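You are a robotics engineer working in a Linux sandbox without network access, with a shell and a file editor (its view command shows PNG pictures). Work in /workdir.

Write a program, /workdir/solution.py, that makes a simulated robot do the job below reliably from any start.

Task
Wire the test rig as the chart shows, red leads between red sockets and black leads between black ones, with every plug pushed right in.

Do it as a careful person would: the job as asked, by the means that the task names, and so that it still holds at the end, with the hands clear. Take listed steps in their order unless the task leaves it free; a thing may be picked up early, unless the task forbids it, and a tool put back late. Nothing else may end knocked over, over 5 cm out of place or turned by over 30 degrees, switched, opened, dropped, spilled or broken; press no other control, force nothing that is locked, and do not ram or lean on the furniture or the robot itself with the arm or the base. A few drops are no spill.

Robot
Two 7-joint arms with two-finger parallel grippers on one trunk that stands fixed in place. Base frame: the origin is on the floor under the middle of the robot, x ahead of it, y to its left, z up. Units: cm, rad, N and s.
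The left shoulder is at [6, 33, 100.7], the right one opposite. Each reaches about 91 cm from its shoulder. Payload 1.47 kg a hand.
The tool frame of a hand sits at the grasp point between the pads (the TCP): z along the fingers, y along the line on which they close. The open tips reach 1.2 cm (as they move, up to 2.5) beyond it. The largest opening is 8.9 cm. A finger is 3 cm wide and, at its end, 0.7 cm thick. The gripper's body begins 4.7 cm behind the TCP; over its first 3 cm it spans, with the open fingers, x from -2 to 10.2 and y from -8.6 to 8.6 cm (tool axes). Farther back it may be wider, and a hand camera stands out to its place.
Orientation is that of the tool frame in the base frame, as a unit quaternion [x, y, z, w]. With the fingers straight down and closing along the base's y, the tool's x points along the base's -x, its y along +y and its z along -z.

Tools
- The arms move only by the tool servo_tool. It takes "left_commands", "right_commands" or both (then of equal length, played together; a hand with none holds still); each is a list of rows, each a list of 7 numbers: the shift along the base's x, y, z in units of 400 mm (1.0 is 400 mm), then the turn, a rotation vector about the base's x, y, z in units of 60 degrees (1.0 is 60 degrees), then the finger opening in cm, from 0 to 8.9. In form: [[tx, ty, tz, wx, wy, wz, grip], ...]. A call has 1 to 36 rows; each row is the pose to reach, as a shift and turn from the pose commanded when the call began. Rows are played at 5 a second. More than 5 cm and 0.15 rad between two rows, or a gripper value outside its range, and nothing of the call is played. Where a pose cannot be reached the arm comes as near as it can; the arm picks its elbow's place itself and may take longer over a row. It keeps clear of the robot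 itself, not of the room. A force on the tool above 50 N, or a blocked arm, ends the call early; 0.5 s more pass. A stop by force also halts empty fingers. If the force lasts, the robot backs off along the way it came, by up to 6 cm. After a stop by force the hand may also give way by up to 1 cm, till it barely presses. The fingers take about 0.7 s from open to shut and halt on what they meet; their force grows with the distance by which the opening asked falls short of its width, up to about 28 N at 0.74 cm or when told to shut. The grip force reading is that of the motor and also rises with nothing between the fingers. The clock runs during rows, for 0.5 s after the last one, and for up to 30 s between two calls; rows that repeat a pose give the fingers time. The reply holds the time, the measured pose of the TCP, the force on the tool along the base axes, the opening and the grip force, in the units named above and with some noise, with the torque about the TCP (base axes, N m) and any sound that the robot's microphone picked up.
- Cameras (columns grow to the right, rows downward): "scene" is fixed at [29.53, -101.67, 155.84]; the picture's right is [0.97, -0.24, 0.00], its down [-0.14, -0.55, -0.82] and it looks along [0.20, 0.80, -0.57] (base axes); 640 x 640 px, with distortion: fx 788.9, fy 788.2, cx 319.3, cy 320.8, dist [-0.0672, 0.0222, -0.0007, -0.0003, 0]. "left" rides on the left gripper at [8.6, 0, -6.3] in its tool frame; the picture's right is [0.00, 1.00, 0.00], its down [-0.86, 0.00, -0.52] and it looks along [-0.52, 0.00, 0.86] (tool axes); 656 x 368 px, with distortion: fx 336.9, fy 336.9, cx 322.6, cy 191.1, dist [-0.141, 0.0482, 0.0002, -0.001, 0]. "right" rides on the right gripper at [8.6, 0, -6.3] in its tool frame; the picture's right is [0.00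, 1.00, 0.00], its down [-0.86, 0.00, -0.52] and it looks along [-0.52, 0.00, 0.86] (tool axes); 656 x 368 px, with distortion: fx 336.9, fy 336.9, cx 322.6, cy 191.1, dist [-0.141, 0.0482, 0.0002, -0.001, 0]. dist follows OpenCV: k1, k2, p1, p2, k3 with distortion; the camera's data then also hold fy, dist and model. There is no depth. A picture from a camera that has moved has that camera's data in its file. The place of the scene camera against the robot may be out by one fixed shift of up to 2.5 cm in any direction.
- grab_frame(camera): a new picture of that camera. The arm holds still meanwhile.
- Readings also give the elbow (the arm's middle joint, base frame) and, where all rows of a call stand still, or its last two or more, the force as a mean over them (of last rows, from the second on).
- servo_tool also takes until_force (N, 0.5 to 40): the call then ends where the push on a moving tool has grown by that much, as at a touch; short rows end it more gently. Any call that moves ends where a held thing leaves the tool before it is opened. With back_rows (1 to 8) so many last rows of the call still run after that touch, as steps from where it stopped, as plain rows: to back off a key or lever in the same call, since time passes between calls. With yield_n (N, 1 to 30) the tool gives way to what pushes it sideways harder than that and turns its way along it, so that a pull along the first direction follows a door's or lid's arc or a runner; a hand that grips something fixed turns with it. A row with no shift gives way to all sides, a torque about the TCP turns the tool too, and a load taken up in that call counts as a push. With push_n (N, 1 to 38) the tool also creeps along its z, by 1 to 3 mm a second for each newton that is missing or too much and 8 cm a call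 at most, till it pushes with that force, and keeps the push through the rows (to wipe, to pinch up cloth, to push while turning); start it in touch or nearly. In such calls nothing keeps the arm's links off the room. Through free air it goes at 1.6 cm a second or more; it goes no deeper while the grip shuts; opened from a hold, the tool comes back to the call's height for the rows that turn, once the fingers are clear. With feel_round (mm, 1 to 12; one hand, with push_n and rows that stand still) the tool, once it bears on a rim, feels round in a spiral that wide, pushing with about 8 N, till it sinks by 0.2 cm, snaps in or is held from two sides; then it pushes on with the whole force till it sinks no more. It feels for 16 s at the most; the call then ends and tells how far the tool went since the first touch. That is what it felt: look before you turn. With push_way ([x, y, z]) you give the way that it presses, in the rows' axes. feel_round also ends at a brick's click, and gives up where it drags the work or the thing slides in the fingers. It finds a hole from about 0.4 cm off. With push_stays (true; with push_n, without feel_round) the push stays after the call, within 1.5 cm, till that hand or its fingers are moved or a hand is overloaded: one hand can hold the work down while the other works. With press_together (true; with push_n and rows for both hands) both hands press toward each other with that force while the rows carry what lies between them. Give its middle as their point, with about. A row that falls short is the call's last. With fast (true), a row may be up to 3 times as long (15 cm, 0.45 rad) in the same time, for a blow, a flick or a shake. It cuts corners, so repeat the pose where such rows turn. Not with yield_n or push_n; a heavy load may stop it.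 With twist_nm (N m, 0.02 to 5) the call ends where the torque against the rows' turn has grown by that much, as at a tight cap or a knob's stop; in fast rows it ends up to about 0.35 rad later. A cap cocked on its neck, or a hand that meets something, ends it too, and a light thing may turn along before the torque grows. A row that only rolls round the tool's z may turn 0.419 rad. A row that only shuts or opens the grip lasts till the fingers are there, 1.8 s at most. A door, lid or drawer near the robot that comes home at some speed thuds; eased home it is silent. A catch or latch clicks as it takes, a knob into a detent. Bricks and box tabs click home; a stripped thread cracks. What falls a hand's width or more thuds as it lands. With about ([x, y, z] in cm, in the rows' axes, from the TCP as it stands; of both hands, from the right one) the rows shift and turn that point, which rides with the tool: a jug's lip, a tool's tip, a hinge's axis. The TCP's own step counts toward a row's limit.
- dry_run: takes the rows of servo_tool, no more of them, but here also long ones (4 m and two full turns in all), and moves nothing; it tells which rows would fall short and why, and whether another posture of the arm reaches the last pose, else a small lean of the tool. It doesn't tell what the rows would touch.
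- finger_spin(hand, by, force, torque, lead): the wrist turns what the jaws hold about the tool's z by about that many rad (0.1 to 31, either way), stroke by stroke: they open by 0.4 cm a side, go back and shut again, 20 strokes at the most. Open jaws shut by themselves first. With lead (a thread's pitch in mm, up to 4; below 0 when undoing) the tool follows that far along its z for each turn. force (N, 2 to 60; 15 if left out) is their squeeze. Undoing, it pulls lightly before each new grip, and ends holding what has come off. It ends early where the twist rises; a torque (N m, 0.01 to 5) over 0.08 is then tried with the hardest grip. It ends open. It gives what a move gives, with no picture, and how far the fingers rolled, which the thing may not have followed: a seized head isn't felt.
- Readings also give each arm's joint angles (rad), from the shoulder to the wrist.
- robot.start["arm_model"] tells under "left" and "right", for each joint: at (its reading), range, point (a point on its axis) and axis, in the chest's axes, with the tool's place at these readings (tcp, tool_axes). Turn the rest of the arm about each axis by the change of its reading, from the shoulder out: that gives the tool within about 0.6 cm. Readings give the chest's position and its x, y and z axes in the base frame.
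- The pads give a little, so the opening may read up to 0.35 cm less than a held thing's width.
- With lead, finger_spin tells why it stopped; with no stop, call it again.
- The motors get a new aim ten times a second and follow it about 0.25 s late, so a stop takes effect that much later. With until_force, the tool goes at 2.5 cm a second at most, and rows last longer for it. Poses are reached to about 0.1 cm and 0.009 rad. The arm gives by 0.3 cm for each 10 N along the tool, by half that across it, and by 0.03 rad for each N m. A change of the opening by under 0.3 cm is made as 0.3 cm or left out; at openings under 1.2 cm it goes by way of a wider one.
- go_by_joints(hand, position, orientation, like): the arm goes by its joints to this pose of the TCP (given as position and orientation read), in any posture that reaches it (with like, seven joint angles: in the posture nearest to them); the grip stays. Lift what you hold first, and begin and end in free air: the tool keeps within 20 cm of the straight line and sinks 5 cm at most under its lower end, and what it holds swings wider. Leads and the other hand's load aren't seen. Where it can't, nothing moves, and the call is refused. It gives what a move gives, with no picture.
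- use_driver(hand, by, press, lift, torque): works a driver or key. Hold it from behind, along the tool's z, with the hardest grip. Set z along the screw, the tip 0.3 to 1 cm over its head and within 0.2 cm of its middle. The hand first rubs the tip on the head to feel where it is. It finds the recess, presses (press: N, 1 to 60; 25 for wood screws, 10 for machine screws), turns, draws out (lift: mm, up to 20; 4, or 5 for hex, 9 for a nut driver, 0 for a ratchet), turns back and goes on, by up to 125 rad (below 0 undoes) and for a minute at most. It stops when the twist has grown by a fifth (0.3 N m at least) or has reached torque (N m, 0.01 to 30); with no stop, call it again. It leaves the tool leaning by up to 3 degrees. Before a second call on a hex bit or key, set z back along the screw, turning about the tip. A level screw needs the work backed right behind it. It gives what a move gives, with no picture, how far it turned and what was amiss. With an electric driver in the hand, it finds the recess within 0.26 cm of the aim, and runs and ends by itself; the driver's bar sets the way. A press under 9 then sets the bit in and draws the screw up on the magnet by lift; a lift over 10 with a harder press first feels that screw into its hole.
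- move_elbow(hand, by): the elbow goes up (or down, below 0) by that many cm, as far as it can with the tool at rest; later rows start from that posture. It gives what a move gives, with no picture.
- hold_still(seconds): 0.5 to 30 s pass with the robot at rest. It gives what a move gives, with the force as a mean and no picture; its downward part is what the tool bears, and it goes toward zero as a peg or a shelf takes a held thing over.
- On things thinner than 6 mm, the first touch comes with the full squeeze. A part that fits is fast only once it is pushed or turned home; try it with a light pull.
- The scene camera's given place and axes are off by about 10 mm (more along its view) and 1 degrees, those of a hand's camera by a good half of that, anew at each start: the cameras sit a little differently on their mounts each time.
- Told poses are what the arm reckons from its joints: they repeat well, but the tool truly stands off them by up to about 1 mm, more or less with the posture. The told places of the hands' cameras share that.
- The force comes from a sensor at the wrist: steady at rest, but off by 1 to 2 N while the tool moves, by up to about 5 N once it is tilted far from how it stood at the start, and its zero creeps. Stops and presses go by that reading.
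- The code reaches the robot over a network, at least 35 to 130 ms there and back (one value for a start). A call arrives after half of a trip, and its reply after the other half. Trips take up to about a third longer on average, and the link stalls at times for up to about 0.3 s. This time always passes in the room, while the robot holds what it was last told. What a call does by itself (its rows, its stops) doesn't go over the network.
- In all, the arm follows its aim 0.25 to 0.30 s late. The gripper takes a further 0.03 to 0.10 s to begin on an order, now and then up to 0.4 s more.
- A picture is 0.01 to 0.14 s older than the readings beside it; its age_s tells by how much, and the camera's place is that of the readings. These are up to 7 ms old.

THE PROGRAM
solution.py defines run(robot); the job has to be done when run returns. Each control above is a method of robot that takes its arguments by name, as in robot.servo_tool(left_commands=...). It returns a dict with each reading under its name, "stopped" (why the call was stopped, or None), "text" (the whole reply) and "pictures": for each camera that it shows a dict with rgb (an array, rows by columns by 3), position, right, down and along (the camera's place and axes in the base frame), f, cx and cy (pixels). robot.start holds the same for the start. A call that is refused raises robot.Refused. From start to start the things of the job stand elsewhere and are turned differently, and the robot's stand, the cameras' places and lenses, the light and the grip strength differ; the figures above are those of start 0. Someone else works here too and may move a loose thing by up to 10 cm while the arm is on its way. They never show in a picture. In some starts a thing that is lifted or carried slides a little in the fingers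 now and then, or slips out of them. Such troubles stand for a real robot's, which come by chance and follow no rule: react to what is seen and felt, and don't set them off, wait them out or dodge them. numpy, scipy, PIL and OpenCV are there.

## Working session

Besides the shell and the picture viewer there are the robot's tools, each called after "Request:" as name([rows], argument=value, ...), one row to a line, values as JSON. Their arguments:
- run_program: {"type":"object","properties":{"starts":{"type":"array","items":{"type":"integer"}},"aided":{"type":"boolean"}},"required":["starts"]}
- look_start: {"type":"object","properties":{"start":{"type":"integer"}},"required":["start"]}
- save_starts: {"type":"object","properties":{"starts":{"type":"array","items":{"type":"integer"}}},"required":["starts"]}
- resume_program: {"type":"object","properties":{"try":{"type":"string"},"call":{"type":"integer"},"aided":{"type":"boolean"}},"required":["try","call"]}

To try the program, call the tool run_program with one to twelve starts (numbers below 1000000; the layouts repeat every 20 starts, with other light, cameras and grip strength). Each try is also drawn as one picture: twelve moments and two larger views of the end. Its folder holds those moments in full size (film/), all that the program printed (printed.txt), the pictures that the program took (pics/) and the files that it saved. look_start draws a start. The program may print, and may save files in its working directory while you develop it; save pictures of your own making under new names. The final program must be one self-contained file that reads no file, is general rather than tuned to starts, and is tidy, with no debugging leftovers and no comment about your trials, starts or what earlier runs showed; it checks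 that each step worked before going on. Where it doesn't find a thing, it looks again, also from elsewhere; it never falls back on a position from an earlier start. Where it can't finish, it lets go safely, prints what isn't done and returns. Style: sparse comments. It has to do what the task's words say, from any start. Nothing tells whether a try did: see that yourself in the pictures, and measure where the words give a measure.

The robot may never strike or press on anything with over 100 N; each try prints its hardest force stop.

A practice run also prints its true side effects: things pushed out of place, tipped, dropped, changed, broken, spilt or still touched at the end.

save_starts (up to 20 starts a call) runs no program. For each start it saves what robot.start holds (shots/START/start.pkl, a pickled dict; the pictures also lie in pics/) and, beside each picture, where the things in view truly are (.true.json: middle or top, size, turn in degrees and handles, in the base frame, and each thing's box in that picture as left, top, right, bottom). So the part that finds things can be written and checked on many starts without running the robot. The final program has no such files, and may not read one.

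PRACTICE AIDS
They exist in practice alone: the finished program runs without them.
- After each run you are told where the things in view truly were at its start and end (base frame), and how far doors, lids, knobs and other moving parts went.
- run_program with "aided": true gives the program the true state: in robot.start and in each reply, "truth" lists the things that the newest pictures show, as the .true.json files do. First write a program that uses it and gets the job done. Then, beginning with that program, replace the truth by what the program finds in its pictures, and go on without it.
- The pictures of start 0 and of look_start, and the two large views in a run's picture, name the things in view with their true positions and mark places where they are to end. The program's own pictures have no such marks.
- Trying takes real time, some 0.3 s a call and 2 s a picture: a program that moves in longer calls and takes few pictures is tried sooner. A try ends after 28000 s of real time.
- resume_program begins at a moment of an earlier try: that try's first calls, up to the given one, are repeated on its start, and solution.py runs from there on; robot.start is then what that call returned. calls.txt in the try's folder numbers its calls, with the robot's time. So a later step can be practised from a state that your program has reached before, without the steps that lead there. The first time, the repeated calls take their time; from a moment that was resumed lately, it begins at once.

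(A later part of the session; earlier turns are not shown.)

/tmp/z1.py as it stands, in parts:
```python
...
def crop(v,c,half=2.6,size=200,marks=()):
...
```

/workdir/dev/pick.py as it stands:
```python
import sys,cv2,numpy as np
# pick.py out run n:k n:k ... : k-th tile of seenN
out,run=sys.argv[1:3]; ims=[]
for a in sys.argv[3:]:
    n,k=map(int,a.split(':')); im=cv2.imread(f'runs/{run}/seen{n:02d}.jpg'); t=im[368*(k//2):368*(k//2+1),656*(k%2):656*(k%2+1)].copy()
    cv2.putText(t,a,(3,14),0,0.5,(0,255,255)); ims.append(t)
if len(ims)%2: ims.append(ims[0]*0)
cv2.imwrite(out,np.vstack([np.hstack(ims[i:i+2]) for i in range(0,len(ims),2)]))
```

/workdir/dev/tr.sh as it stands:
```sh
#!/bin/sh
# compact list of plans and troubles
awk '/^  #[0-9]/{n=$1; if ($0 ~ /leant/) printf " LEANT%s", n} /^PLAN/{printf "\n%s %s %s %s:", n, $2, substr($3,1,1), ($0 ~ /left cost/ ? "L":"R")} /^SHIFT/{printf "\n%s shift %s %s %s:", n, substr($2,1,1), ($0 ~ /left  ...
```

Request:
run_program(starts=[156,176,142,145,147,149,153,159,140,143,146,152], aided=true)

```text
start 156: the program ran to its end; ended at 2032 s after 909 calls; force stops 0; side effects: none; picture: runs/036_start156/film.png
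truly, at the start (base frame, cm): red test lead middle [47.6, 23.9, 74.3]; red banana plug middle [46.0, 36.4, 74.6], turned 84.0 degrees; red banana plug middle [50.2, 36.3, 74.6], turned 176.0 degrees; black test lead middle [55.3, 36.3, 74.3]; black banana plug middle [48.6, 47.0, 74.6], turned -158.0 degrees; black banana plug middle [52.5, 48.6, 74.6], turned -157.0 degrees; red test lead middle [50.8, 5.7, 74.3]; red banana plug middle [48.0, 18.5, 74.6], turned 178.0 degrees; red banana plug middle [52.4, 17.8, 74.6], turned -171.0 degrees; black test lead middle [50.4, -1.4, 74.4]; black banana plug middle [41.7, 7.9, 74.6], turned 35.0 degrees; black banana plug middle [45.4, 10.1, 74.7], turned 23.0 degrees; red test lead middle [36.0, -30.5, 74.0]; red banana plug middle [40.3, -18.6, 74.6], turned -30.0 degrees; red banana plug middle [43.9, -20.8, 74.6], turned -30.0 degrees; black test lead middle [52.9, -24.8, 74.3]
truly, at the end (base frame, cm): red test lead middle [59.4, 26.2, 81.6]; red banana plug middle [59.4, 36.4, 81.3], turned 119.0 degrees; red banana plug middle [61.2, 22.2, 80.8], turned 61.0 degrees; black test lead middle [57.8, 27.1, 81.4]; black banana plug middle [59.2, 33.0, 81.3], turned 94.0 degrees; black banana plug middle [61.2, 18.8, 80.8], turned 156.0 degrees; red test lead middle [60.1, -1.6, 83.9]; red banana plug middle [61.2, 13.2, 80.8], turned 101.0 degrees; red banana plug middle [60.0, -10.8, 82.8], turned 33.0 degrees; black test lead middle [58.8, -4.8, 82.3]; black banana plug middle [61.2, 9.8, 80.8], turned 68.0 degrees; black banana plug middle [60.0, -14.2, 82.8], turned -34.0 degrees; red test lead middle [59.6, -11.4, 84.8]; red banana plug middle [61.2, 4.2, 80.8], turned 54.0 degrees; red banana plug middle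 [60.0, -24.3, 82.8], turned -15.0 degrees; black test lead middle [58.9, -13.4, 89.5]
verdict ok heights known 10 pushes 15 shifts 6 strokes 10 leant 0 troubles 5 guards 0 drawn 9

start 176: the program ran to its end; ended at 1680 s after 751 calls; force stops 0; side effects: none; picture: runs/036_start176/film.png
truly, at the start (base frame, cm): red test lead middle [47.7, 23.9, 74.3]; red banana plug middle [46.0, 36.4, 74.6], turned 84.0 degrees; red banana plug middle [50.2, 36.2, 74.6], turned 176.0 degrees; black test lead middle [55.4, 36.3, 74.3]; black banana plug middle [48.6, 47.0, 74.6], turned -158.0 degrees; black banana plug middle [52.5, 48.6, 74.6], turned -157.0 degrees; red test lead middle [50.8, 5.7, 74.3]; red banana plug middle [48.0, 18.5, 74.6], turned 178.0 degrees; red banana plug middle [52.4, 17.7, 74.6], turned -171.0 degrees; black test lead middle [50.4, -1.5, 74.4]; black banana plug middle [41.7, 7.9, 74.6], turned 34.0 degrees; black banana plug middle [45.4, 10.0, 74.7], turned 23.0 degrees; red test lead middle [36.0, -30.5, 74.0]; red banana plug middle [40.3, -18.6, 74.6], turned -31.0 degrees; red banana plug middle [43.9, -20.8, 74.6], turned -30.0 degrees; black test lead middle [52.9, -24.8, 74.3]
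truly, at the end (base frame, cm): red test lead middle [60.2, 24.6, 82.0]; red banana plug middle [61.5, 34.9, 81.3], turned 99.0 degrees; red banana plug middle [61.2, 22.2, 80.8], turned 33.0 degrees; black test lead middle [59.3, 24.2, 80.1]; black banana plug middle [61.9, 31.6, 81.3], turned 58.0 degrees; black banana plug middle [61.2, 18.8, 80.8], turned -24.0 degrees; red test lead middle [60.9, -0.5, 84.8]; red banana plug middle [61.2, 13.2, 80.8], turned -159.0 degrees; red banana plug middle [59.9, -10.8, 82.8], turned -34.0 degrees; black test lead middle [60.8, -3.2, 83.1]; black banana plug middle [60.0, -14.2, 82.8], turned -8.0 degrees; black banana plug middle [61.2, 9.8, 80.8], turned 171.0 degrees; red test lead middle [61.2, -11.4, 84.8]; red banana plug middle [61.2, 4.2, 80.8], turned 55.0 degrees; red banana plug middle [60.0, -24.3, 82.8], turned -14.0 degrees; black test lead middle [62.1, -13.9, 89.6]
verdict ok heights known 10 pushes 14 shifts 3 strokes 7 leant 0 troubles 5 guards 0 drawn 8

start 142: the program ran to its end; ended at 1241 s after 597 calls; force stops 0; side effects: none; picture: runs/036_start142/film.png
truly, at the start (base frame, cm): red test lead middle [44.7, 21.1, 74.3]; red banana plug middle [44.9, 33.7, 74.6], turned 133.0 degrees; red banana plug middle [49.0, 32.9, 74.6], turned 168.0 degrees; black test lead middle [53.4, 24.3, 74.3]; black banana plug middle [54.0, 37.0, 74.6], turned 166.0 degrees; black banana plug middle [58.1, 36.1, 74.6], turned 167.0 degrees; red test lead middle [57.2, 0.3, 74.3]; red banana plug middle [54.4, 12.6, 74.6], turned 145.0 degrees; red banana plug middle [58.6, 12.9, 74.6], turned -178.0 degrees; black test lead middle [47.5, -8.9, 74.3]; black banana plug middle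 [45.3, 3.6, 74.6], turned 35.0 degrees; black banana plug middle [49.5, 3.5, 74.6], turned -179.0 degrees; red test lead middle [42.2, -31.3, 74.3]; red banana plug middle [43.3, -18.4, 74.6], turned -14.0 degrees; red banana plug middle [47.9, -20.3, 74.6], turned -16.0 degrees; black test lead middle [57.6, -29.0, 74.3]
truly, at the end (base frame, cm): red test lead middle [66.0, 21.4, 81.5]; red banana plug middle [67.7, 30.7, 81.3], turned 107.0 degrees; red banana plug middle [66.3, 17.3, 80.8], turned 53.0 degrees; black test lead middle [64.9, 17.5, 82.0]; black banana plug middle [67.6, 27.3, 81.3], turned 97.0 degrees; black banana plug middle [66.1, 13.9, 80.8], turned 32.0 degrees; red test lead middle [64.5, -5.8, 84.1]; red banana plug middle [65.8, 8.3, 80.8], turned 60.0 degrees; red banana plug middle [67.0, -15.7, 82.8], turned -41.0 degrees; black test lead middle [64.6, -9.3, 83.1]; black banana plug middle [65.6, 4.9, 80.8], turned 47.0 degrees; black banana plug middle [66.6, -19.1, 82.8], turned -31.0 degrees; red test lead middle [63.9, -16.2, 82.7]; red banana plug middle [65.2, -0.7, 80.8], turned 49.0 degrees; red banana plug middle [65.2, -29.1, 82.8], turned -58.0 degrees; black test lead middle [68.2, -18.1, 90.4]
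verdict ok heights known 10 pushes 14 shifts 2 strokes 8 leant 0 troubles 0 guards 0 drawn 0

start 145: the program ran to its end; ended at 1485 s after 649 calls; force stops 0; side effects: none; picture: runs/036_start145/film.png
truly, at the start (base frame, cm): red test lead middle [38.9, 21.0, 74.3]; red banana plug middle [31.4, 31.2, 74.6], turned 170.0 degrees; red banana plug middle [35.1, 33.1, 74.6], turned -154.0 degrees; black test lead middle [42.2, 35.0, 74.3]; black banana plug middle [37.2, 46.6, 74.6], turned -168.0 degrees; black banana plug middle [41.3, 47.6, 74.6], turned -167.0 degrees; red test lead middle [32.7, -4.7, 74.3]; red banana plug middle [37.9, 6.8, 74.6], turned 109.0 degrees; red banana plug middle [41.4, 4.4, 74.6], turned 145.0 degrees; black test lead middle [27.7, 5.9, 74.3]; black banana plug middle [28.2, 18.5, 74.6], turned -11.0 degrees; black banana plug middle [32.3, 17.7, 74.6], turned 167.0 degrees; red test lead middle [33.5, -31.0, 74.3]; red banana plug middle [28.9, -19.1, 74.6], turned 14.0 degrees; red banana plug middle [32.3, -18.7, 74.6], turned 12.0 degrees; black test lead middle [37.8, -28.9, 74.4]
truly, at the end (base frame, cm): red test lead middle [46.7, 20.7, 86.3]; red banana plug middle [50.0, 33.7, 81.4], turned 120.0 degrees; red banana plug middle [44.5, 19.9, 80.8], turned 14.0 degrees; black test lead middle [53.0, 20.6, 87.7]; black banana plug middle [45.4, 16.6, 80.8], turned 38.0 degrees; black banana plug middle [50.6, 30.4, 81.3], turned 161.0 degrees; red test lead middle [49.1, -1.2, 84.5]; red banana plug middle [46.9, 11.2, 80.8], turned 78.0 degrees; red banana plug middle [49.0, -10.1, 82.8], turned -13.0 degrees; black test lead middle [49.0, -5.1, 84.9]; black banana plug middle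 [47.8, 8.0, 80.8], turned 43.0 degrees; black banana plug middle [49.2, -13.5, 82.8], turned -13.0 degrees; red test lead middle [49.1, -10.6, 85.4]; red banana plug middle [49.3, 2.6, 80.8], turned 69.0 degrees; red banana plug middle [49.6, -23.5, 82.8], turned 14.0 degrees; black test lead middle [48.0, -14.5, 85.9]
verdict ok heights known 10 pushes 14 shifts 1 strokes 3 leant 0 troubles 3 guards 0 drawn 0

start 147: the program ran to its end; ended at 1720 s after 769 calls; force stops 0; side effects: none; picture: runs/036_start147/film.png
truly, at the start (base frame, cm): red test lead middle [31.5, 26.2, 74.3]; red banana plug middle [25.4, 37.3, 74.6], turned 152.0 degrees; red banana plug middle [29.4, 38.7, 74.6], turned -162.0 degrees; black test lead middle [37.9, 25.2, 74.3]; black banana plug middle [33.9, 37.0, 74.6], turned 52.0 degrees; black banana plug middle [38.0, 38.0, 74.6], turned -168.0 degrees; red test lead middle [35.6, -0.3, 74.3]; red banana plug middle [34.2, 12.2, 74.6], turned 122.0 degrees; red banana plug middle [38.4, 12.0, 74.6], turned 175.0 degrees; black test lead middle [22.6, -9.8, 74.3]; black banana plug middle [24.8, 2.7, 74.6], turned -19.0 degrees; black banana plug middle [28.7, 1.3, 74.6], turned -19.0 degrees; red test lead middle [29.8, -31.6, 74.3]; red banana plug middle [25.9, -19.9, 74.6], turned 79.0 degrees; red banana plug middle [30.1, -18.9, 74.6], turned 151.0 degrees; black test lead middle [36.4, -32.6, 74.3]
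truly, at the end (base frame, cm): red test lead middle [43.9, 19.1, 81.3]; red banana plug middle [48.1, 29.7, 81.3], turned 92.0 degrees; red banana plug middle [44.2, 16.8, 80.8], turned 2.0 degrees; black test lead middle [44.9, 16.4, 84.1]; black banana plug middle [44.2, 13.4, 80.8], turned 154.0 degrees; black banana plug middle [48.5, 26.3, 81.4], turned -99.0 degrees; red test lead middle [43.5, -6.5, 83.4]; red banana plug middle [47.5, -14.6, 82.8], turned -3.0 degrees; red banana plug middle [44.3, 7.8, 80.8], turned 134.0 degrees; black test lead middle [43.4, -9.8, 82.1]; black banana plug middle [44.3, 4.4, 80.8], turned 56.0 degrees; black banana plug middle [46.9, -17.9, 82.8], turned -36.0 degrees; red test lead middle [43.5, -16.2, 83.2]; red banana plug middle [44.3, -1.2, 80.8], turned 54.0 degrees; red banana plug middle [45.1, -27.9, 82.8], turned -67.0 degrees; black test lead middle [42.4, -18.2, 82.7]
verdict ok heights known 10 pushes 15 shifts 6 strokes 9 leant 0 troubles 4 guards 0 drawn 0

start 149: the program ran to its end; ended at 2756 s after 1153 calls; force stops 0; side effects: none; picture: runs/036_start149/film.png
truly, at the start (base frame, cm): red test lead middle [30.3, 17.0, 74.6]; red banana plug middle [25.6, 29.2, 74.6], turned -163.0 degrees; red banana plug middle [29.5, 29.1, 74.6], turned -164.0 degrees; black test lead middle [36.0, 16.5, 74.4]; black banana plug middle [37.1, 28.9, 74.6], turned 171.0 degrees; black banana plug middle [40.2, 28.5, 74.6], turned 167.0 degrees; red test lead middle [34.6, -10.5, 74.3]; red banana plug middle [32.7, 2.0, 74.6], turned 69.0 degrees; red banana plug middle [36.9, 1.9, 74.6], turned 177.0 degrees; black test lead middle [22.9, -4.5, 74.3]; black banana plug middle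 [25.0, 8.0, 74.6], turned -19.0 degrees; black banana plug middle [29.0, 6.6, 74.6], turned 162.0 degrees; red test lead middle [22.1, -33.6, 74.2]; red banana plug middle [24.6, -21.2, 74.6], turned -22.0 degrees; red banana plug middle [28.5, -22.8, 74.6], turned -22.0 degrees; black test lead middle [35.2, -27.5, 74.3]
truly, at the end (base frame, cm): red test lead middle [44.1, 20.0, 83.1]; red banana plug middle [48.1, 31.4, 81.3], turned 89.0 degrees; red banana plug middle [43.6, 17.9, 80.8], turned 14.0 degrees; black test lead middle [37.4, 16.0, 76.9]; black banana plug middle [37.4, 15.2, 74.7], turned 4.0 degrees; black banana plug middle [36.2, 21.2, 74.8], turned 151.0 degrees; red test lead middle [42.4, -5.4, 82.9]; red banana plug middle [43.4, 8.8, 80.8], turned 57.0 degrees; red banana plug middle [46.3, -13.8, 82.8], turned -1.0 degrees; black test lead middle [43.5, -8.5, 82.8]; black banana plug middle [43.3, 5.5, 80.8], turned 60.0 degrees; black banana plug middle [46.4, -17.2, 82.8], turned -47.0 degrees; red test lead middle [43.8, -15.5, 83.6]; red banana plug middle [43.2, -0.1, 80.8], turned 51.0 degrees; red banana plug middle [46.6, -27.3, 82.8], turned 7.0 degrees; black test lead middle [48.6, -16.2, 89.6]
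verdict ['BAD None None'] heights known 8 pushes 21 shifts 9 strokes 28 leant 0 troubles 14 guards 3 drawn 0 the black lead from OUT to IN.

start 153: the program ran to its end; ended at 2014 s after 910 calls; force stops 0; side effects: none; picture: runs/036_start153/film.png
truly, at the start (base frame, cm): red test lead middle [23.9, 27.3, 74.3]; red banana plug middle [24.7, 39.9, 74.6], turned 130.0 degrees; red banana plug middle [28.8, 38.9, 74.6], turned 165.0 degrees; black test lead middle [31.1, 18.0, 74.3]; black banana plug middle [31.4, 30.7, 74.6], turned 167.0 degrees; black banana plug middle [35.5, 29.9, 74.6], turned 168.0 degrees; red test lead middle [39.1, -0.6, 74.3]; red banana plug middle [33.6, 10.7, 74.6], turned 158.0 degrees; red banana plug middle [37.6, 11.9, 74.6], turned -165.0 degrees; black test lead middle [23.0, -12.6, 74.3]; black banana plug middle [23.8, 0.0, 74.6], turned -10.0 degrees; black banana plug middle [27.9, -0.9, 74.6], turned 166.0 degrees; red test lead middle [25.1, -35.4, 74.4]; red banana plug middle [23.9, -22.8, 74.6], turned -5.0 degrees; red banana plug middle [27.9, -23.3, 74.6], turned -2.0 degrees; black test lead middle [30.9, -31.6, 74.4]
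truly, at the end (base frame, cm): red test lead middle [45.1, 21.0, 81.1]; red banana plug middle [43.7, 31.1, 81.3], turned 123.0 degrees; red banana plug middle [47.9, 18.5, 80.8], turned 11.0 degrees; black test lead middle [44.8, 17.3, 82.0]; black banana plug middle [43.6, 27.7, 81.3], turned 98.0 degrees; black banana plug middle [47.7, 15.1, 80.8], turned 11.0 degrees; red test lead middle [44.6, -7.7, 84.5]; red banana plug middle [47.5, 9.5, 80.8], turned 26.0 degrees; red banana plug middle [45.0, -14.5, 82.9], turned -45.0 degrees; black test lead middle [43.3, -7.5, 81.7]; black banana plug middle [47.4, 6.1, 80.8], turned 63.0 degrees; black banana plug middle [45.0, -17.9, 82.9], turned -11.0 degrees; red test lead middle [46.3, -14.7, 84.8]; red banana plug middle [47.1, 0.5, 80.8], turned 97.0 degrees; red banana plug middle [44.8, -28.0, 82.8], turned -2.0 degrees; black test lead middle [44.9, -17.8, 85.8]
verdict ok heights known 10 pushes 15 shifts 6 strokes 11 leant 0 troubles 14 guards 0 drawn 0

start 159: the program ran to its end; ended at 1450 s after 645 calls; force stops 0; side effects: none; picture: runs/036_start159/film.png
truly, at the start (base frame, cm): red test lead middle [28.1, 17.3, 74.3]; red banana plug middle [24.2, 29.3, 74.6], turned 139.0 degrees; red banana plug middle [28.3, 30.0, 74.6], turned -173.0 degrees; black test lead middle [37.2, 28.6, 74.3]; black banana plug middle [38.2, 41.3, 74.6], turned 164.0 degrees; black banana plug middle [42.3, 40.2, 74.6], turned 165.0 degrees; red test lead middle [33.5, -3.9, 74.3]; red banana plug middle [31.5, 7.9, 74.6], turned 7.0 degrees; red banana plug middle [36.3, 9.0, 74.6], turned 168.0 degrees; black test lead middle [22.1, -9.2, 74.3]; black banana plug middle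 [23.2, 3.5, 74.6], turned -6.0 degrees; black banana plug middle [25.6, 2.5, 74.6], turned -8.0 degrees; red test lead middle [29.2, -34.9, 74.3]; red banana plug middle [24.2, -23.3, 74.6], turned 158.0 degrees; red banana plug middle [28.3, -22.3, 74.6], turned -168.0 degrees; black test lead middle [38.4, -27.7, 74.3]
truly, at the end (base frame, cm): red test lead middle [46.1, 21.1, 80.5]; red banana plug middle [49.5, 30.4, 81.3], turned 93.0 degrees; red banana plug middle [46.6, 16.8, 80.8], turned -22.0 degrees; black test lead middle [46.3, 23.3, 81.4]; black banana plug middle [46.9, 13.4, 80.9], turned 125.0 degrees; black banana plug middle [49.2, 27.0, 81.3], turned -1.0 degrees; red test lead middle [45.3, -5.3, 81.1]; red banana plug middle [47.3, 7.9, 80.8], turned 71.0 degrees; red banana plug middle [48.5, -14.4, 82.8], turned -23.0 degrees; black test lead middle [46.5, -9.0, 83.6]; black banana plug middle [47.5, 4.5, 80.8], turned 97.0 degrees; black banana plug middle [48.6, -17.8, 82.8], turned -17.0 degrees; red test lead middle [49.2, -16.2, 84.8]; red banana plug middle [47.9, -1.1, 80.8], turned 54.0 degrees; red banana plug middle [48.9, -27.9, 82.8], turned -13.0 degrees; black test lead middle [52.5, -17.4, 89.9]
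verdict ok heights known 10 pushes 15 shifts 3 strokes 11 leant 0 troubles 1 guards 1 drawn 0

start 140: the program ran to its end; ended at 1252 s after 560 calls; force stops 0; side effects: none; picture: runs/036_start140/film.png
truly, at the start (base frame, cm): red test lead middle [47.8, 17.0, 74.3]; red banana plug middle [46.3, 27.7, 74.6], turned -155.0 degrees; red banana plug middle [50.0, 29.6, 74.6], turned 24.0 degrees; black test lead middle [63.4, 18.3, 74.3]; black banana plug middle [56.2, 28.8, 74.6], turned -157.0 degrees; black banana plug middle [60.0, 30.4, 74.6], turned 30.0 degrees; red test lead middle [55.7, 2.3, 74.4]; red banana plug middle [61.0, 14.7, 74.6], turned -32.0 degrees; red banana plug middle [65.8, 9.2, 74.9], turned -29.0 degrees; black test lead middle [54.8, -0.9, 74.5]; black banana plug middle [39.8, -3.1, 74.6], turned -81.0 degrees; black banana plug middle [49.9, 12.4, 74.6], turned 38.0 degrees; red test lead middle [46.6, -31.9, 74.3]; red banana plug middle [45.2, -19.3, 74.6], turned 140.0 degrees; red banana plug middle [49.4, -19.6, 74.6], turned 175.0 degrees; black test lead middle [56.3, -31.5, 74.3]
truly, at the end (base frame, cm): red test lead middle [68.8, 21.3, 81.1]; red banana plug middle [68.5, 31.2, 81.3], turned 51.0 degrees; red banana plug middle [70.5, 17.2, 80.8], turned 39.0 degrees; black test lead middle [70.2, 22.0, 81.7]; black banana plug middle [68.8, 27.8, 81.3], turned 75.0 degrees; black banana plug middle [70.7, 13.8, 80.8], turned 24.0 degrees; red test lead middle [68.4, -5.8, 83.7]; red banana plug middle [71.0, 8.2, 80.8], turned 93.0 degrees; red banana plug middle [65.7, -15.7, 82.8], turned 22.0 degrees; black test lead middle [67.2, -7.2, 84.7]; black banana plug middle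 [65.8, -19.1, 82.8], turned 162.0 degrees; black banana plug middle [71.2, 4.8, 80.8], turned -102.0 degrees; red test lead middle [68.9, -16.2, 85.0]; red banana plug middle [71.5, -0.8, 80.8], turned 56.0 degrees; red banana plug middle [66.2, -29.1, 82.8], turned -24.0 degrees; black test lead middle [67.7, -20.7, 84.1]
verdict ok heights known 11 pushes 12 shifts 2 strokes 0 leant 0 troubles 1 guards 0 drawn 0

start 143: the program ran to its end; ended at 1234 s after 582 calls; force stops 0; side effects: none; picture: runs/036_start143/film.png
truly, at the start (base frame, cm): red test lead middle [45.4, 32.0, 74.4]; red banana plug middle [40.1, 43.7, 74.6], turned 16.0 degrees; red banana plug middle [44.6, 44.5, 74.7], turned -1.0 degrees; black test lead middle [47.9, 36.1, 74.3]; black banana plug middle [49.0, 48.8, 74.6], turned 166.0 degrees; black banana plug middle [53.0, 47.7, 74.6], turned 167.0 degrees; red test lead middle [48.2, 5.8, 74.3]; red banana plug middle [48.1, 18.5, 74.6], turned 131.0 degrees; red banana plug middle [52.2, 17.8, 74.6], turned 169.0 degrees; black test lead middle [36.5, 1.5, 74.1]; black banana plug middle [41.6, 13.2, 74.6], turned -34.0 degrees; black banana plug middle [45.1, 10.8, 74.6], turned -34.0 degrees; red test lead middle [42.6, -32.0, 74.3]; red banana plug middle [39.6, -19.8, 74.6], turned 133.0 degrees; red banana plug middle [43.8, -19.4, 74.6], turned -177.0 degrees; black test lead middle [47.5, -22.6, 74.3]
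truly, at the end (base frame, cm): red test lead middle [58.4, 27.6, 80.9]; red banana plug middle [63.4, 36.0, 81.3], turned 78.0 degrees; red banana plug middle [59.4, 22.9, 80.8], turned 53.0 degrees; black test lead middle [59.9, 22.5, 83.0]; black banana plug middle [63.9, 32.7, 81.3], turned 90.0 degrees; black banana plug middle [59.8, 19.6, 80.8], turned 11.0 degrees; red test lead middle [59.1, 0.1, 82.5]; red banana plug middle [60.4, 14.0, 80.8], turned 105.0 degrees; red banana plug middle [61.4, -9.0, 82.8], turned -12.0 degrees; black test lead middle [59.6, -3.0, 83.6]; black banana plug middle [60.8, 10.6, 80.8], turned 96.0 degrees; black banana plug middle [61.0, -12.4, 82.8], turned 17.0 degrees; red test lead middle [59.3, -10.4, 83.5]; red banana plug middle [60.1, -22.5, 82.8], turned -25.0 degrees; red banana plug middle [61.4, 5.0, 80.8], turned -113.0 degrees; black test lead middle [58.4, -13.8, 83.4]
verdict ok heights known 10 pushes 13 shifts 2 strokes 4 leant 0 troubles 1 guards 0 drawn 0

start 146: the program ran to its end; ended at 1317 s after 604 calls; force stops 0; side effects: none; picture: runs/036_start146/film.png
truly, at the start (base frame, cm): red test lead middle [46.8, 16.7, 74.3]; red banana plug middle [44.9, 28.7, 74.6], turned -174.0 degrees; red banana plug middle [49.1, 29.3, 74.6], turned -173.0 degrees; black test lead middle [52.2, 26.9, 74.3]; black banana plug middle [51.4, 39.6, 74.6], turned 170.0 degrees; black banana plug middle [55.5, 38.9, 74.6], turned 170.0 degrees; red test lead middle [54.9, -11.0, 74.3]; red banana plug middle [54.5, 0.1, 74.6], turned 178.0 degrees; red banana plug middle [58.7, 0.0, 74.6], turned 177.0 degrees; black test lead middle [48.1, 1.4, 74.3]; black banana plug middle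 [51.0, 13.7, 74.6], turned 157.0 degrees; black banana plug middle [54.9, 12.0, 74.6], turned 156.0 degrees; red test lead middle [47.6, -32.8, 74.3]; red banana plug middle [44.6, -20.5, 74.6], turned 178.0 degrees; red banana plug middle [48.7, -20.2, 74.6], turned -177.0 degrees; black test lead middle [57.9, -30.0, 74.3]
truly, at the end (base frame, cm): red test lead middle [65.4, 20.5, 81.3]; red banana plug middle [67.2, 16.3, 80.8], turned 23.0 degrees; red banana plug middle [64.4, 30.0, 81.3], turned -60.0 degrees; black test lead middle [64.6, 15.7, 82.1]; black banana plug middle [64.0, 26.6, 81.3], turned 117.0 degrees; black banana plug middle [67.1, 12.9, 80.8], turned 8.0 degrees; red test lead middle [64.4, -7.3, 82.9]; red banana plug middle [66.8, 7.3, 80.8], turned 40.0 degrees; red banana plug middle [64.7, -15.6, 82.8], turned -47.0 degrees; black test lead middle [63.9, -8.6, 82.7]; black banana plug middle [64.6, -19.1, 82.8], turned 43.0 degrees; black banana plug middle [66.7, 3.9, 80.8], turned -21.0 degrees; red test lead middle [64.6, -17.0, 84.8]; red banana plug middle [66.4, -1.7, 80.8], turned 50.0 degrees; red banana plug middle [64.3, -29.2, 82.8], turned -13.0 degrees; black test lead middle [63.5, -21.2, 84.3]
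verdict ok heights known 11 pushes 16 shifts 1 strokes 10 leant 0 troubles 1 guards 0 drawn 0

start 152: the program ran to its end; ended at 1646 s after 731 calls; force stops 0; side effects: none; picture: runs/036_start152/film.png
truly, at the start (base frame, cm): red test lead middle [29.4, 24.3, 74.3]; red banana plug middle [29.7, 37.1, 74.6], turned -7.0 degrees; red banana plug middle [33.5, 36.0, 74.6], turned 167.0 degrees; black test lead middle [35.1, 26.6, 74.4]; black banana plug middle [39.2, 38.0, 74.6], turned 154.0 degrees; black banana plug middle [41.6, 37.6, 74.6], turned 154.0 degrees; red test lead middle [38.8, -1.6, 74.3]; red banana plug middle [38.0, 11.0, 74.6], turned 140.0 degrees; red banana plug middle [42.2, 10.6, 74.6], turned 173.0 degrees; black test lead middle [30.4, 1.9, 74.3]; black banana plug middle [28.8, 14.4, 74.6], turned 176.0 degrees; black banana plug middle [33.1, 14.2, 74.6], turned 176.0 degrees; red test lead middle [33.3, -33.7, 74.3]; red banana plug middle [29.4, -21.7, 74.6], turned 14.0 degrees; red banana plug middle [33.6, -21.1, 74.6], turned 6.0 degrees; black test lead middle [40.6, -27.8, 74.3]
truly, at the end (base frame, cm): red test lead middle [50.5, 19.6, 82.9]; red banana plug middle [52.8, 30.0, 81.3], turned 58.0 degrees; red banana plug middle [48.6, 18.1, 80.8], turned 26.0 degrees; black test lead middle [48.0, 23.2, 81.4]; black banana plug middle [52.8, 26.6, 81.4], turned 73.0 degrees; black banana plug middle [48.6, 14.7, 80.8], turned 12.0 degrees; red test lead middle [46.2, -4.0, 83.8]; red banana plug middle [51.7, -13.6, 82.8], turned -38.0 degrees; red banana plug middle [48.5, 9.1, 80.8], turned 62.0 degrees; black test lead middle [46.9, -8.8, 81.9]; black banana plug middle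 [48.5, 5.7, 80.8], turned 42.0 degrees; black banana plug middle [51.7, -17.0, 82.8], turned -47.0 degrees; red test lead middle [48.3, -15.5, 83.1]; red banana plug middle [48.4, 0.1, 80.8], turned 42.0 degrees; red banana plug middle [51.7, -27.1, 82.8], turned -50.0 degrees; black test lead middle [48.9, -17.9, 84.5]
verdict ok heights known 10 pushes 13 shifts 7 strokes 3 leant 0 troubles 5 guards 0 drawn 0
```

```bash
cd /workdir; for s in 149 153; do echo == $s; sh dev/tr.sh 036_start$s | cut -c1-230; done
```

```text
== 149
 s1
#24 TWEETER r L: 1.72! s2
#62 HIGH r R: 1.60! s3
#95 WOOFER b R: [#106 the fingers closed to 1.0 cm, which is not the width] s4
#117 WOOFER b R: 1.69! s5
#152 shift b R ends: s6
#185 LOW b R: 1.65! s7
#218 shift b R ends: s8
#248 HIGH b L: 1.64! s9
#287 TWEETER b R: 1.51! s10
#327 WOOFER r L: 1.75! s11
#362 LOW r R: 1.59! s12
#400 IN r R: 1.60! s13
#437 OUT r R: 1.68! s14
#478 shift b L ends: [#479 the arm found no way to a plug] s15
#488 shift b L ends: s16
#514 IN b R: 1.23~~~~ 0.53~~~ 0.98~~~ 1.49 [#643 a plug did not go home] s17
#655 IN b R: 1.29~~~ 1.28~~~ 0.57~~~ [#748 a plug slipped out of the fingers] s18
#759 IN b R: [#768 a plug is no longer where it was seen] s19
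#780 IN b R: [#790 a plug is no longer where it was seen] s20
#801 IN b R: -0.62~~~ 1.24~~~ 1.38~~~ 1.84! s21 [#916 the other end of a black lead was not found] s22 [#924 the other end of a black lead was not found] s23
#932 shift b L cord: s24
#968 shift b L barrel: [#979 a plug is no longer where it was seen] s25 [#994 the other end of a black lead was not found] s26
#1002 shift b L cord: s27 [#1039 the other end of a black lead was not found] s28
#1048 shift b L cord: [The black plug is no longer in IN.] s29
#1071 IN b R: [#1081 a plug is no longer where it was seen] s30
#1092 shift b L cord: [#1100 the fingers closed to 0.0 cm, which is not the width] s31
#1113 IN b L: [#1120 a plug is no longer where it was seen] s32 s33 s34 [Not done: the black lead from OUT to IN.]
== 153
 s1
#24 TWEETER r L: 1.63! s2
#62 HIGH r L: 1.71! s3
#102 WOOFER r R: 1.46~~~~ 1.70! s4
#168 LOW r R: 1.76! s5
#203 WOOFER b L: 1.47~~~ 1.75! s6
#270 LOW b R: 1.75! s7
#308 HIGH b R: 1.74! s8 [#342 the other end of a black lead was not found] s9 [#350 the other end of a black lead was not found] s10
#358 shift b R cord: [#367 the fingers closed to 0.0 cm, which is not the width] s11
#379 TWEETER b R: [#387 the fingers met something on their way to a plug] s12 [#398 the other end of a black lead was not found] s13
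#406 TWEETER b R: [#414 the fingers met something on their way to a plug] s14
#425 shift b R cord: s15
#459 TWEETER b R: [#490 a plug could not be carried to its socket (stopped i] s16 [#501 the other end of a black lead was not found] s17
#510 shift b L cord: [#520 the fingers closed to 1.2 cm, which is not the width] s18 [#535 the other end of a black lead was not found] s19
#543 shift b R cord: s20 [#572 the other end of a black lead was not found] s21
#580 TWEETER b L: 1.59! s22
#617 shift r L barrel: s23
#651 IN r L: 1.55! s24
#690 OUT r R: [#694 the arm found no way to a plug] s25
#703 shift r L barrel: [#704 the arm found no way to a plug] s26
#713 OUT r L: 1.30~~~~ 2.09! s27
#783 IN b L: [#800 the arm has no way from a plug to its socket] s28
#814 IN b R: 1.83! s29
#851 OUT b R: 1.81! s30 s31 s32
```

```bash
cd /workdir; awk '/^SEEN 16 /{f=1} f{print} /^SEEN 17 /{exit}' runs/036_start149/log.txt | grep -E "^(HELD|PUSHED|FIRST|STROKE|PLAN|WAY|GUARD)|look|^      .  b" | cut -c1-150 | head -60
```

```text
      0  b[26.41 18.93 74.51][-0.97  0.23  0.01]0.91 mate 1 1.6 cord 39 gap 13.7 
      1  b[28.81 21.67 74.56][-0.65  0.76  0.02]0.91 mate 0 1.6 cord 40 gap 11.4 
PLAN IN b[28.81 21.67 74.56][-0.65  0.76  0.02]0.91 right cost 4.24 grasp 1.29 barrel retreat [ 0.01 -0.01  1.  ] axis [-0.98 -0.    0.18] centre [-0.
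  #521 look right 571_right.png
  #523 look right 573_right.png
WAY 2.55 0.23 5
  #535 look right 586_right.png
HELD [-0.31 -0.02  0.1 ] [-1.   -0.   -0.02] 0.2 [0.8  0.81 0.46] [0. 0. 0.] 0.0
  #537 look right 588_right.png
HELD [0.49 0.   0.13] [-0.97 -0.    0.23] 0.25 [0.51 0.9  0.63] [0. 0. 0.] 0.0
  #539 look right 590_right.png
HELD [-0.37  0.   -0.9 ] [-0.84 -0.    0.54] 0.34 [0.74 0.67 0.52] [0.18 0.08 0.  ] 0.72
FIRST [-0.07  0.12  0.21]
PUSHED 1.23 False
STROKE [ 3.75 -0.06  0.  ] 0.18 1.48
STROKE [-5.25  0.08  0.  ] 0.18 5.21
STROKE [-0.06 -3.75  0.  ] 0.18 3.7
STROKE [0.04 2.75 0.  ] 0.18 2.77
  #571 look right 622_right.png
HELD [-1.    0.02 -1.85] [-0.84  0.    0.54] 0.38 [0.9  0.   0.88] [0.18 0.05 0.  ] 1.08
  #573 look right 625_right.png
HELD [-0.18 -0.12 -0.26] [-0.79  0.    0.61] 0.09 [0.34 0.   0.77] [0. 0. 0.] 0.0
FIRST [0.04 0.01 0.05]
PUSHED 0.53 False
STROKE [3.54 3.53 0.  ] -0.18 2.09
STROKE [-3.72 -3.71  0.  ] -0.18 5.2
STROKE [ 3.18 -3.19  0.  ] -0.18 3.29
  #596 look right 648_right.png
HELD [0.52 0.04 0.79] [-0.82  0.    0.57] 0.05 [0.57 0.32 0.53] [0. 0. 0.] 0.0
  #598 look right 650_right.png
HELD [ 0.45 -0.02  1.15] [-0.99  0.    0.16] 0.44 [0.38 0.39 0.51] [0. 0. 0.] 0.0
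FIRST [-0.06  0.06 -0.21]
PUSHED 0.98 False
STROKE [ 3.48 -1.97  0.  ] -0.48 4.05
STROKE [-4.57  2.59  0.  ] -0.52 5.21
STROKE [-2.59 -4.57  0.  ] -0.52 5.31
  #624 look right 677_right.png
HELD [-0.42  0.16 -0.57] [-0.85  0.    0.52] 0.04 [0.37 0.22 0.48] [0. 0. 0.] 0.0
  #626 look right 679_right.png
HELD [ 0.34 -0.12  0.97] [-0.99  0.    0.17] 0.38 [0.35 0.22 0.58] [0. 0. 0.] 0.0
FIRST [-0.02 -0.04 -0.65]
PUSHED 1.49 False
  #649 look left 703_left.png
  #651 look left 705_left.png
  #653 look left 707_left.png
  #655 look left 709_left.png
```

```bash
cd /workdir; cat > dev/crop.py <<'E'
import sys,cv2,glob,numpy as np
# crop.py run x0 y0 x1 y1 scale cols pic...
run=sys.argv[1]; x0,y0,x1,y1=map(int,sys.argv[2:6]); k=float(sys.argv[6]); cols=int(sys.argv[7]); ims=[]
for a in sys.argv[8:]:
    im=cv2.imread(glob.glob(f'/workdir/runs/{run}/pics/{a}_*.png')[0])[y0:y1,x0:x1]
    im=np.clip(255*(cv2.resize(im,None,fx=k,fy=k,interpolation=cv2.INTER_CUBIC)/255.)**0.65,0,255).astype(np.uint8)
    cv2.putText(im,a,(3,14),0,0.5,(0,255,255)); ims.append(im)
while len(ims)%cols: ims.append(ims[0]*0)
cv2.imwrite('/workdir/v/a.png',np.vstack([np.hstack(ims[i:i+cols]) for i in range(0,len(ims),cols)]))
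E
python dev/crop.py 036_start149 230 168 420 368 1.7 4 586 588 590 622 625 648 650 679
```

```text
(no output)
```

View /workdir/v/a.png

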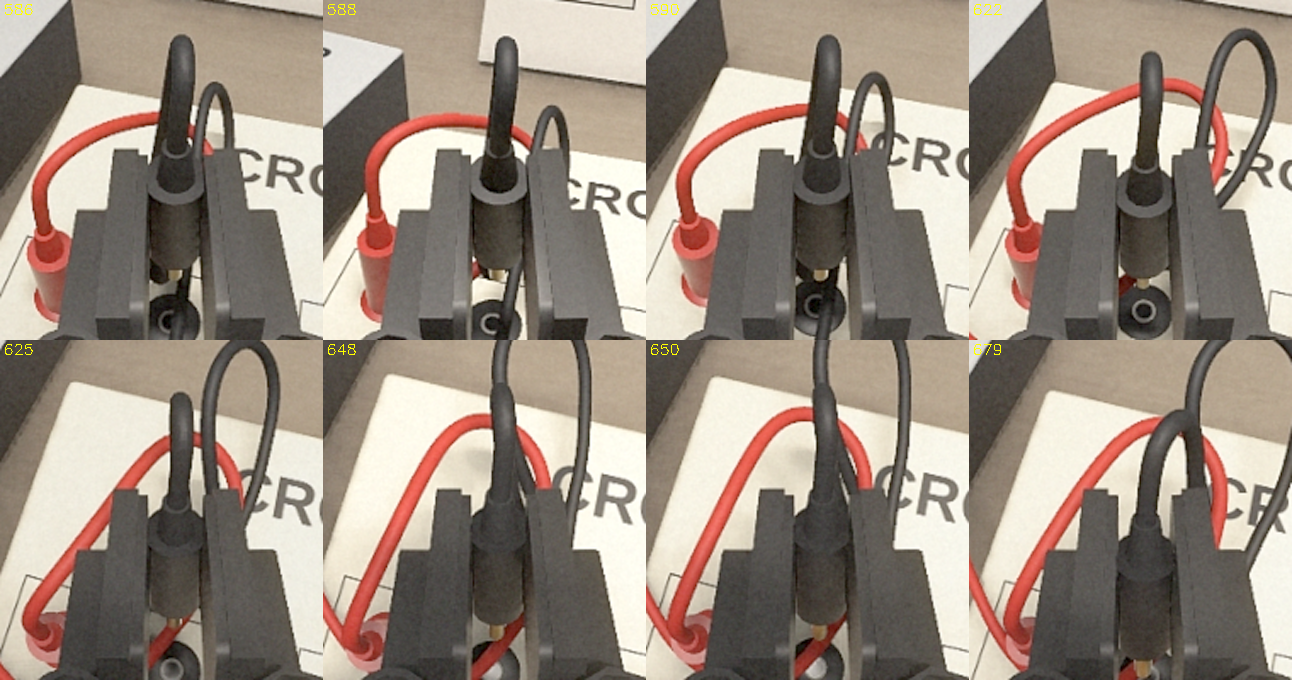

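```bash
cd /workdir; export OMP_NUM_THREADS=1 OPENBLAS_NUM_THREADS=1; grep -n "held" dev/devwrap.py; cat src/10_geometry.py | sed -n 1,40p; cat > /tmp/st2.py <<'E'
import glob,re,collections,pickle,numpy as np
rows=[]
for f in sorted(glob.glob('/workdir/runs/02[5-7]_start*/log.txt')+glob.glob('/workdir/runs/03[3-9]_start*/log.txt')):
    run=f.split('/')[-2]; seq=None
    for l in open(f):
        if l.startswith('PLAN'):
            n=0; port=l.split()[1]; col=l.split()[2][0]; g=re.findall(r'(?:axis|centre) \[([^\]]*)\]',l); ax,ce=[np.array(x.split(),float) for x in g]; seq=[]; rows.append((run,port,col,ax,ce,seq))
        if ' look ' in l: pic=l.split()[-1]
        if l.startswith('HELD'):
            b=[np.array(x.split(),float) for x in re.findall(r'\[([^\]]*)\]',l)]; tilt=float(re.search(r'\] ([0-9.]+) \[',l[l.index(']')+1:]).group(1))
            seq.append(dict(pic=pic,dc=b[0],axis=b[1],tilt=tilt,clear=b[2],n=n,plain=float(l.split()[-1])))
        if l.startswith('PUSHED'): seq.append(dict(push=float(l.split()[1]),snap='True' in l)); n+=1
pickle.dump(rows,open('/tmp/held.pkl','wb'))
for col in 'rb':
    first=[s[0] for r,p,c,a,ce,s in rows if c==col and s]
    print(col,len(first),'first tilt>0.1',sum(x['tilt']>0.1 for x in first),'>0.2',sum(x['tilt']>0.2 for x in first),'rejected',sum(x['clear'].sum()<1.25+2*x['tilt'] for x in first))
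    second=[(r,p,a[2],s) for r,p,c,a,ce,s in rows if c==col and len(s)>1 and 'tilt' in s[1]]
    print('  second looks',len(second),'disagree',sum(s[1]['tilt']>0.1 for *_,s in second))
    for r,p,a,s in second:
        if s[1]['tilt']>0.1: print('   ',r,p,a,[(x['pic'][:3],float(x['axis'][2]),round(float(x['clear'].sum()),1)) if 'tilt' in x else x['snap'] for x in s][:5])
E
python /tmp/st2.py
```

```text
import itertools
from collections import namedtuple

import cv2
import numpy as np
from scipy import ndimage
from scipy.optimize import least_squares
from scipy.spatial import cKDTree
from scipy.spatial.transform import Rotation

HANDS = ("left", "right")
COLOURS = ("red", "black")
PORTS = ("OUT", "IN", "LOW", "HIGH", "WOOFER", "TWEETER")
CHART = (("OUT", "IN"), ("LOW", "WOOFER"), ("HIGH", "TWEETER"))
PARTNER = {**dict(CHART), **{b: a for a, b in CHART}}

BARREL_R, BARREL_L, PIN_R, PIN_L, SLEEVE_R, SLEEVE_L = 0.65, 2.8, 0.2, 1.6, 0.3, 1.1
SOCKET_R, PAIR_GAP = 0.9, 3.4
FINGER_TIP, FINGER_HALF, WIDE, RELEASE = 2.52, 1.5, 8.9, 1.9

AHEAD, LEFT, UP = np.eye(3)
CAMERA_PLACE = np.array([8.6, 0.0, -6.3])
CAMERA_AXES = np.array([[0.0, -0.8557, -0.5175], [1.0, 0.0, 0.0], [0.0, -0.5175, 0.8557]])


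# ---------------------------------------------------------------- geometry

def norm(v):
    return np.linalg.norm(v, axis=-1)


def unit(v):
    v = np.asarray(v, float)
    return v / np.maximum(norm(v), 1e-9)[..., None]


def heading(yaw):
    return np.array([np.cos(yaw), np.sin(yaw), 0.0])


r 237 first tilt>0.1 3 >0.2 0 rejected 0
  second looks 44 disagree 1
    036_start156 WOOFER 0.18 [('520', 0.05, 1.7), ('522', 0.19, 2.2), ('524', 0.24, 1.6), True]
b 251 first tilt>0.1 14 >0.2 0 rejected 2
  second looks 44 disagree 1
    036_start149 IN 0.18 [('586', -0.02, 2.1), ('588', 0.23, 2.0), ('590', 0.54, 1.9), False, ('622', 0.54, 1.8)]
```

```bash
cd /workdir; awk '/^SEEN 17 /{f=1} f{print} /^SEEN 22 /{exit}' runs/036_start149/log.txt | grep -E "^(HELD|PUSHED|PLAN|GUARD|NEAR|LAY|SEEN|OUT-)|look right|^      .  b" | cut -c1-135 | sed 's/ look right//' | head -70
```

```text
SEEN 17 views 4 bench 73.95
      0  b[28.98 21.49 74.58][-0.9   0.42 -0.07]0.89 mate 1 3.1 cord 51 gap 11.2 
      1  b[25.9   8.95 74.5 ][-0.72 -0.69  0.01]0.84 mate 0 3.1 cord 51 gap 14.1 
PLAN IN b[25.9   8.95 74.5 ][-0.72 -0.69  0.01]0.84 right cost 2.75 grasp 0.66 barrel retreat [0.01 0.01 1.  ] axis [-0.98  0.    0.18]
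  #662 717_right.png
  #664 719_right.png
NEAR b[25.9   8.95 74.5 ][-0.72 -0.69  0.01]0.84 -> b[25.97  9.07 74.81][-0.72 -0.7  -0.04]0.74
  #675 730_right.png
HELD [0.04 0.02 0.17] [-0.99  0.    0.13] 0.05 [0.65 0.78 0.7 ] [0. 0. 0.] 0.0
PUSHED 1.29 False
  #701 757_right.png
HELD [ 0.08 -0.06  0.13] [-0.99  0.    0.14] 0.01 [0.97 0.78 0.93] [0. 0. 0.] 0.0
PUSHED 1.28 False
GUARD [ 4.72  4.49  4.27  3.86  3.46  3.05  2.64  2.24  1.84  1.43  1.03  0.63  0.23 -0.17]
  #726 782_right.png
HELD [ 0.04 -0.04  0.1 ] [-0.99  0.    0.11] 0.02 [0.98 0.78 0.92] [0. 0. 0.] 0.0
PUSHED 0.57 False
GUARD [4.55 4.25 3.96 3.6  3.24 2.88 2.53 2.18 1.83 1.48 1.14 0.8  0.46 0.13]
OUT-IN, black: a plug slipped out of the fingers
SEEN 18 views 4 bench 73.95
      0  b[33.03 18.96 74.55][-0.88  0.47 -0.07]0.90 mate None 0.0 cord 49 gap 7.1 
PLAN IN b[33.03 18.96 74.55][-0.88  0.47 -0.07]0.90 right cost 3.41 grasp 0.40 barrel retreat [-0.06  0.03  1.  ] axis [-1.   -0.    0.
  #765 822_right.png
  #767 824_right.png
NEAR b[33.03 18.96 74.55][-0.88  0.47 -0.07]0.90 -> None
OUT-IN, black: a plug is no longer where it was seen
SEEN 19 views 4 bench 73.95
      0  b[33.04 18.95 74.54][-0.88  0.47 -0.04]0.91 mate None 0.0 cord 55 gap 7.1 
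PLAN IN b[33.04 18.95 74.54][-0.88  0.47 -0.04]0.91 right cost 5.00 grasp 2.22 barrel retreat [-0.03  0.02  1.  ] axis [-0.98  0.    0.
  #787 845_right.png
  #789 847_right.png
NEAR b[33.04 18.95 74.54][-0.88  0.47 -0.04]0.91 -> None
OUT-IN, black: a plug is no longer where it was seen
SEEN 20 views 4 bench 73.95
      0  b[33.04 18.95 74.55][-0.88  0.48 -0.04]0.89 mate None 0.0 cord 55 gap 7.1 
PLAN IN b[33.04 18.95 74.55][-0.88  0.48 -0.04]0.89 right cost 4.65 grasp 2.06 barrel retreat [-0.03  0.03  1.  ] axis [-0.98  0.    0.
  #808 866_right.png
  #810 868_right.png
NEAR b[33.04 18.95 74.55][-0.88  0.48 -0.04]0.89 -> b[33.14 18.95 74.73][-0.89  0.46 -0.03]0.65
  #822 880_right.png
HELD [ 0.16 -0.06  0.01] [-0.96  0.    0.29] 0.11 [0.63 0.81 0.41] [0. 0. 0.] 0.0
  #824 882_right.png
HELD [0.   0.02 0.  ] [-0.96  0.    0.29] 0.0 [0.4  0.74 0.14] [ 0.02 -0.62  0.  ] 0.34
PUSHED -0.62 False
  #846 905_right.png
HELD [-1.   -0.12 -1.65] [-0.84  0.    0.55] 0.29 [0.59 0.   0.77] [ 0.58 -0.4   0.  ] 0.44
PUSHED 1.24 False
  #872 931_right.png
HELD [-0.1  -0.02 -0.12] [-0.97  0.    0.25] 0.01 [0.   0.68 0.53] [-0.15  0.5   0.  ] 0.69
PUSHED 1.38 False
  #898 958_right.png
HELD [-0.64 -0.12 -1.03] [-0.95  0.    0.31] 0.08 [0.49 0.74 0.73] [-0.25  0.5   0.  ] 0.64
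  #900 960_right.png
HELD [-0.07  0.02 -0.17] [-0.94  0.    0.35] 0.04 [0.65 0.61 0.61] [0. 0. 0.] 0.0
PUSHED 1.84 True
SEEN 21 views 4 bench 73.95
OUT-IN, black: the other end of a black lead was not found
SEEN 22 views 4 bench 73.95
```

```bash
cd /workdir; python dev/crop.py 036_start149 230 168 420 368 1.7 4 730 757 782 880 882 905 931 960; cp v/a.png v/c.png; python dev/pick.py v/b.png 036_start149 18:0 18:2 22:1 22:2
```

```text
(no output)
```

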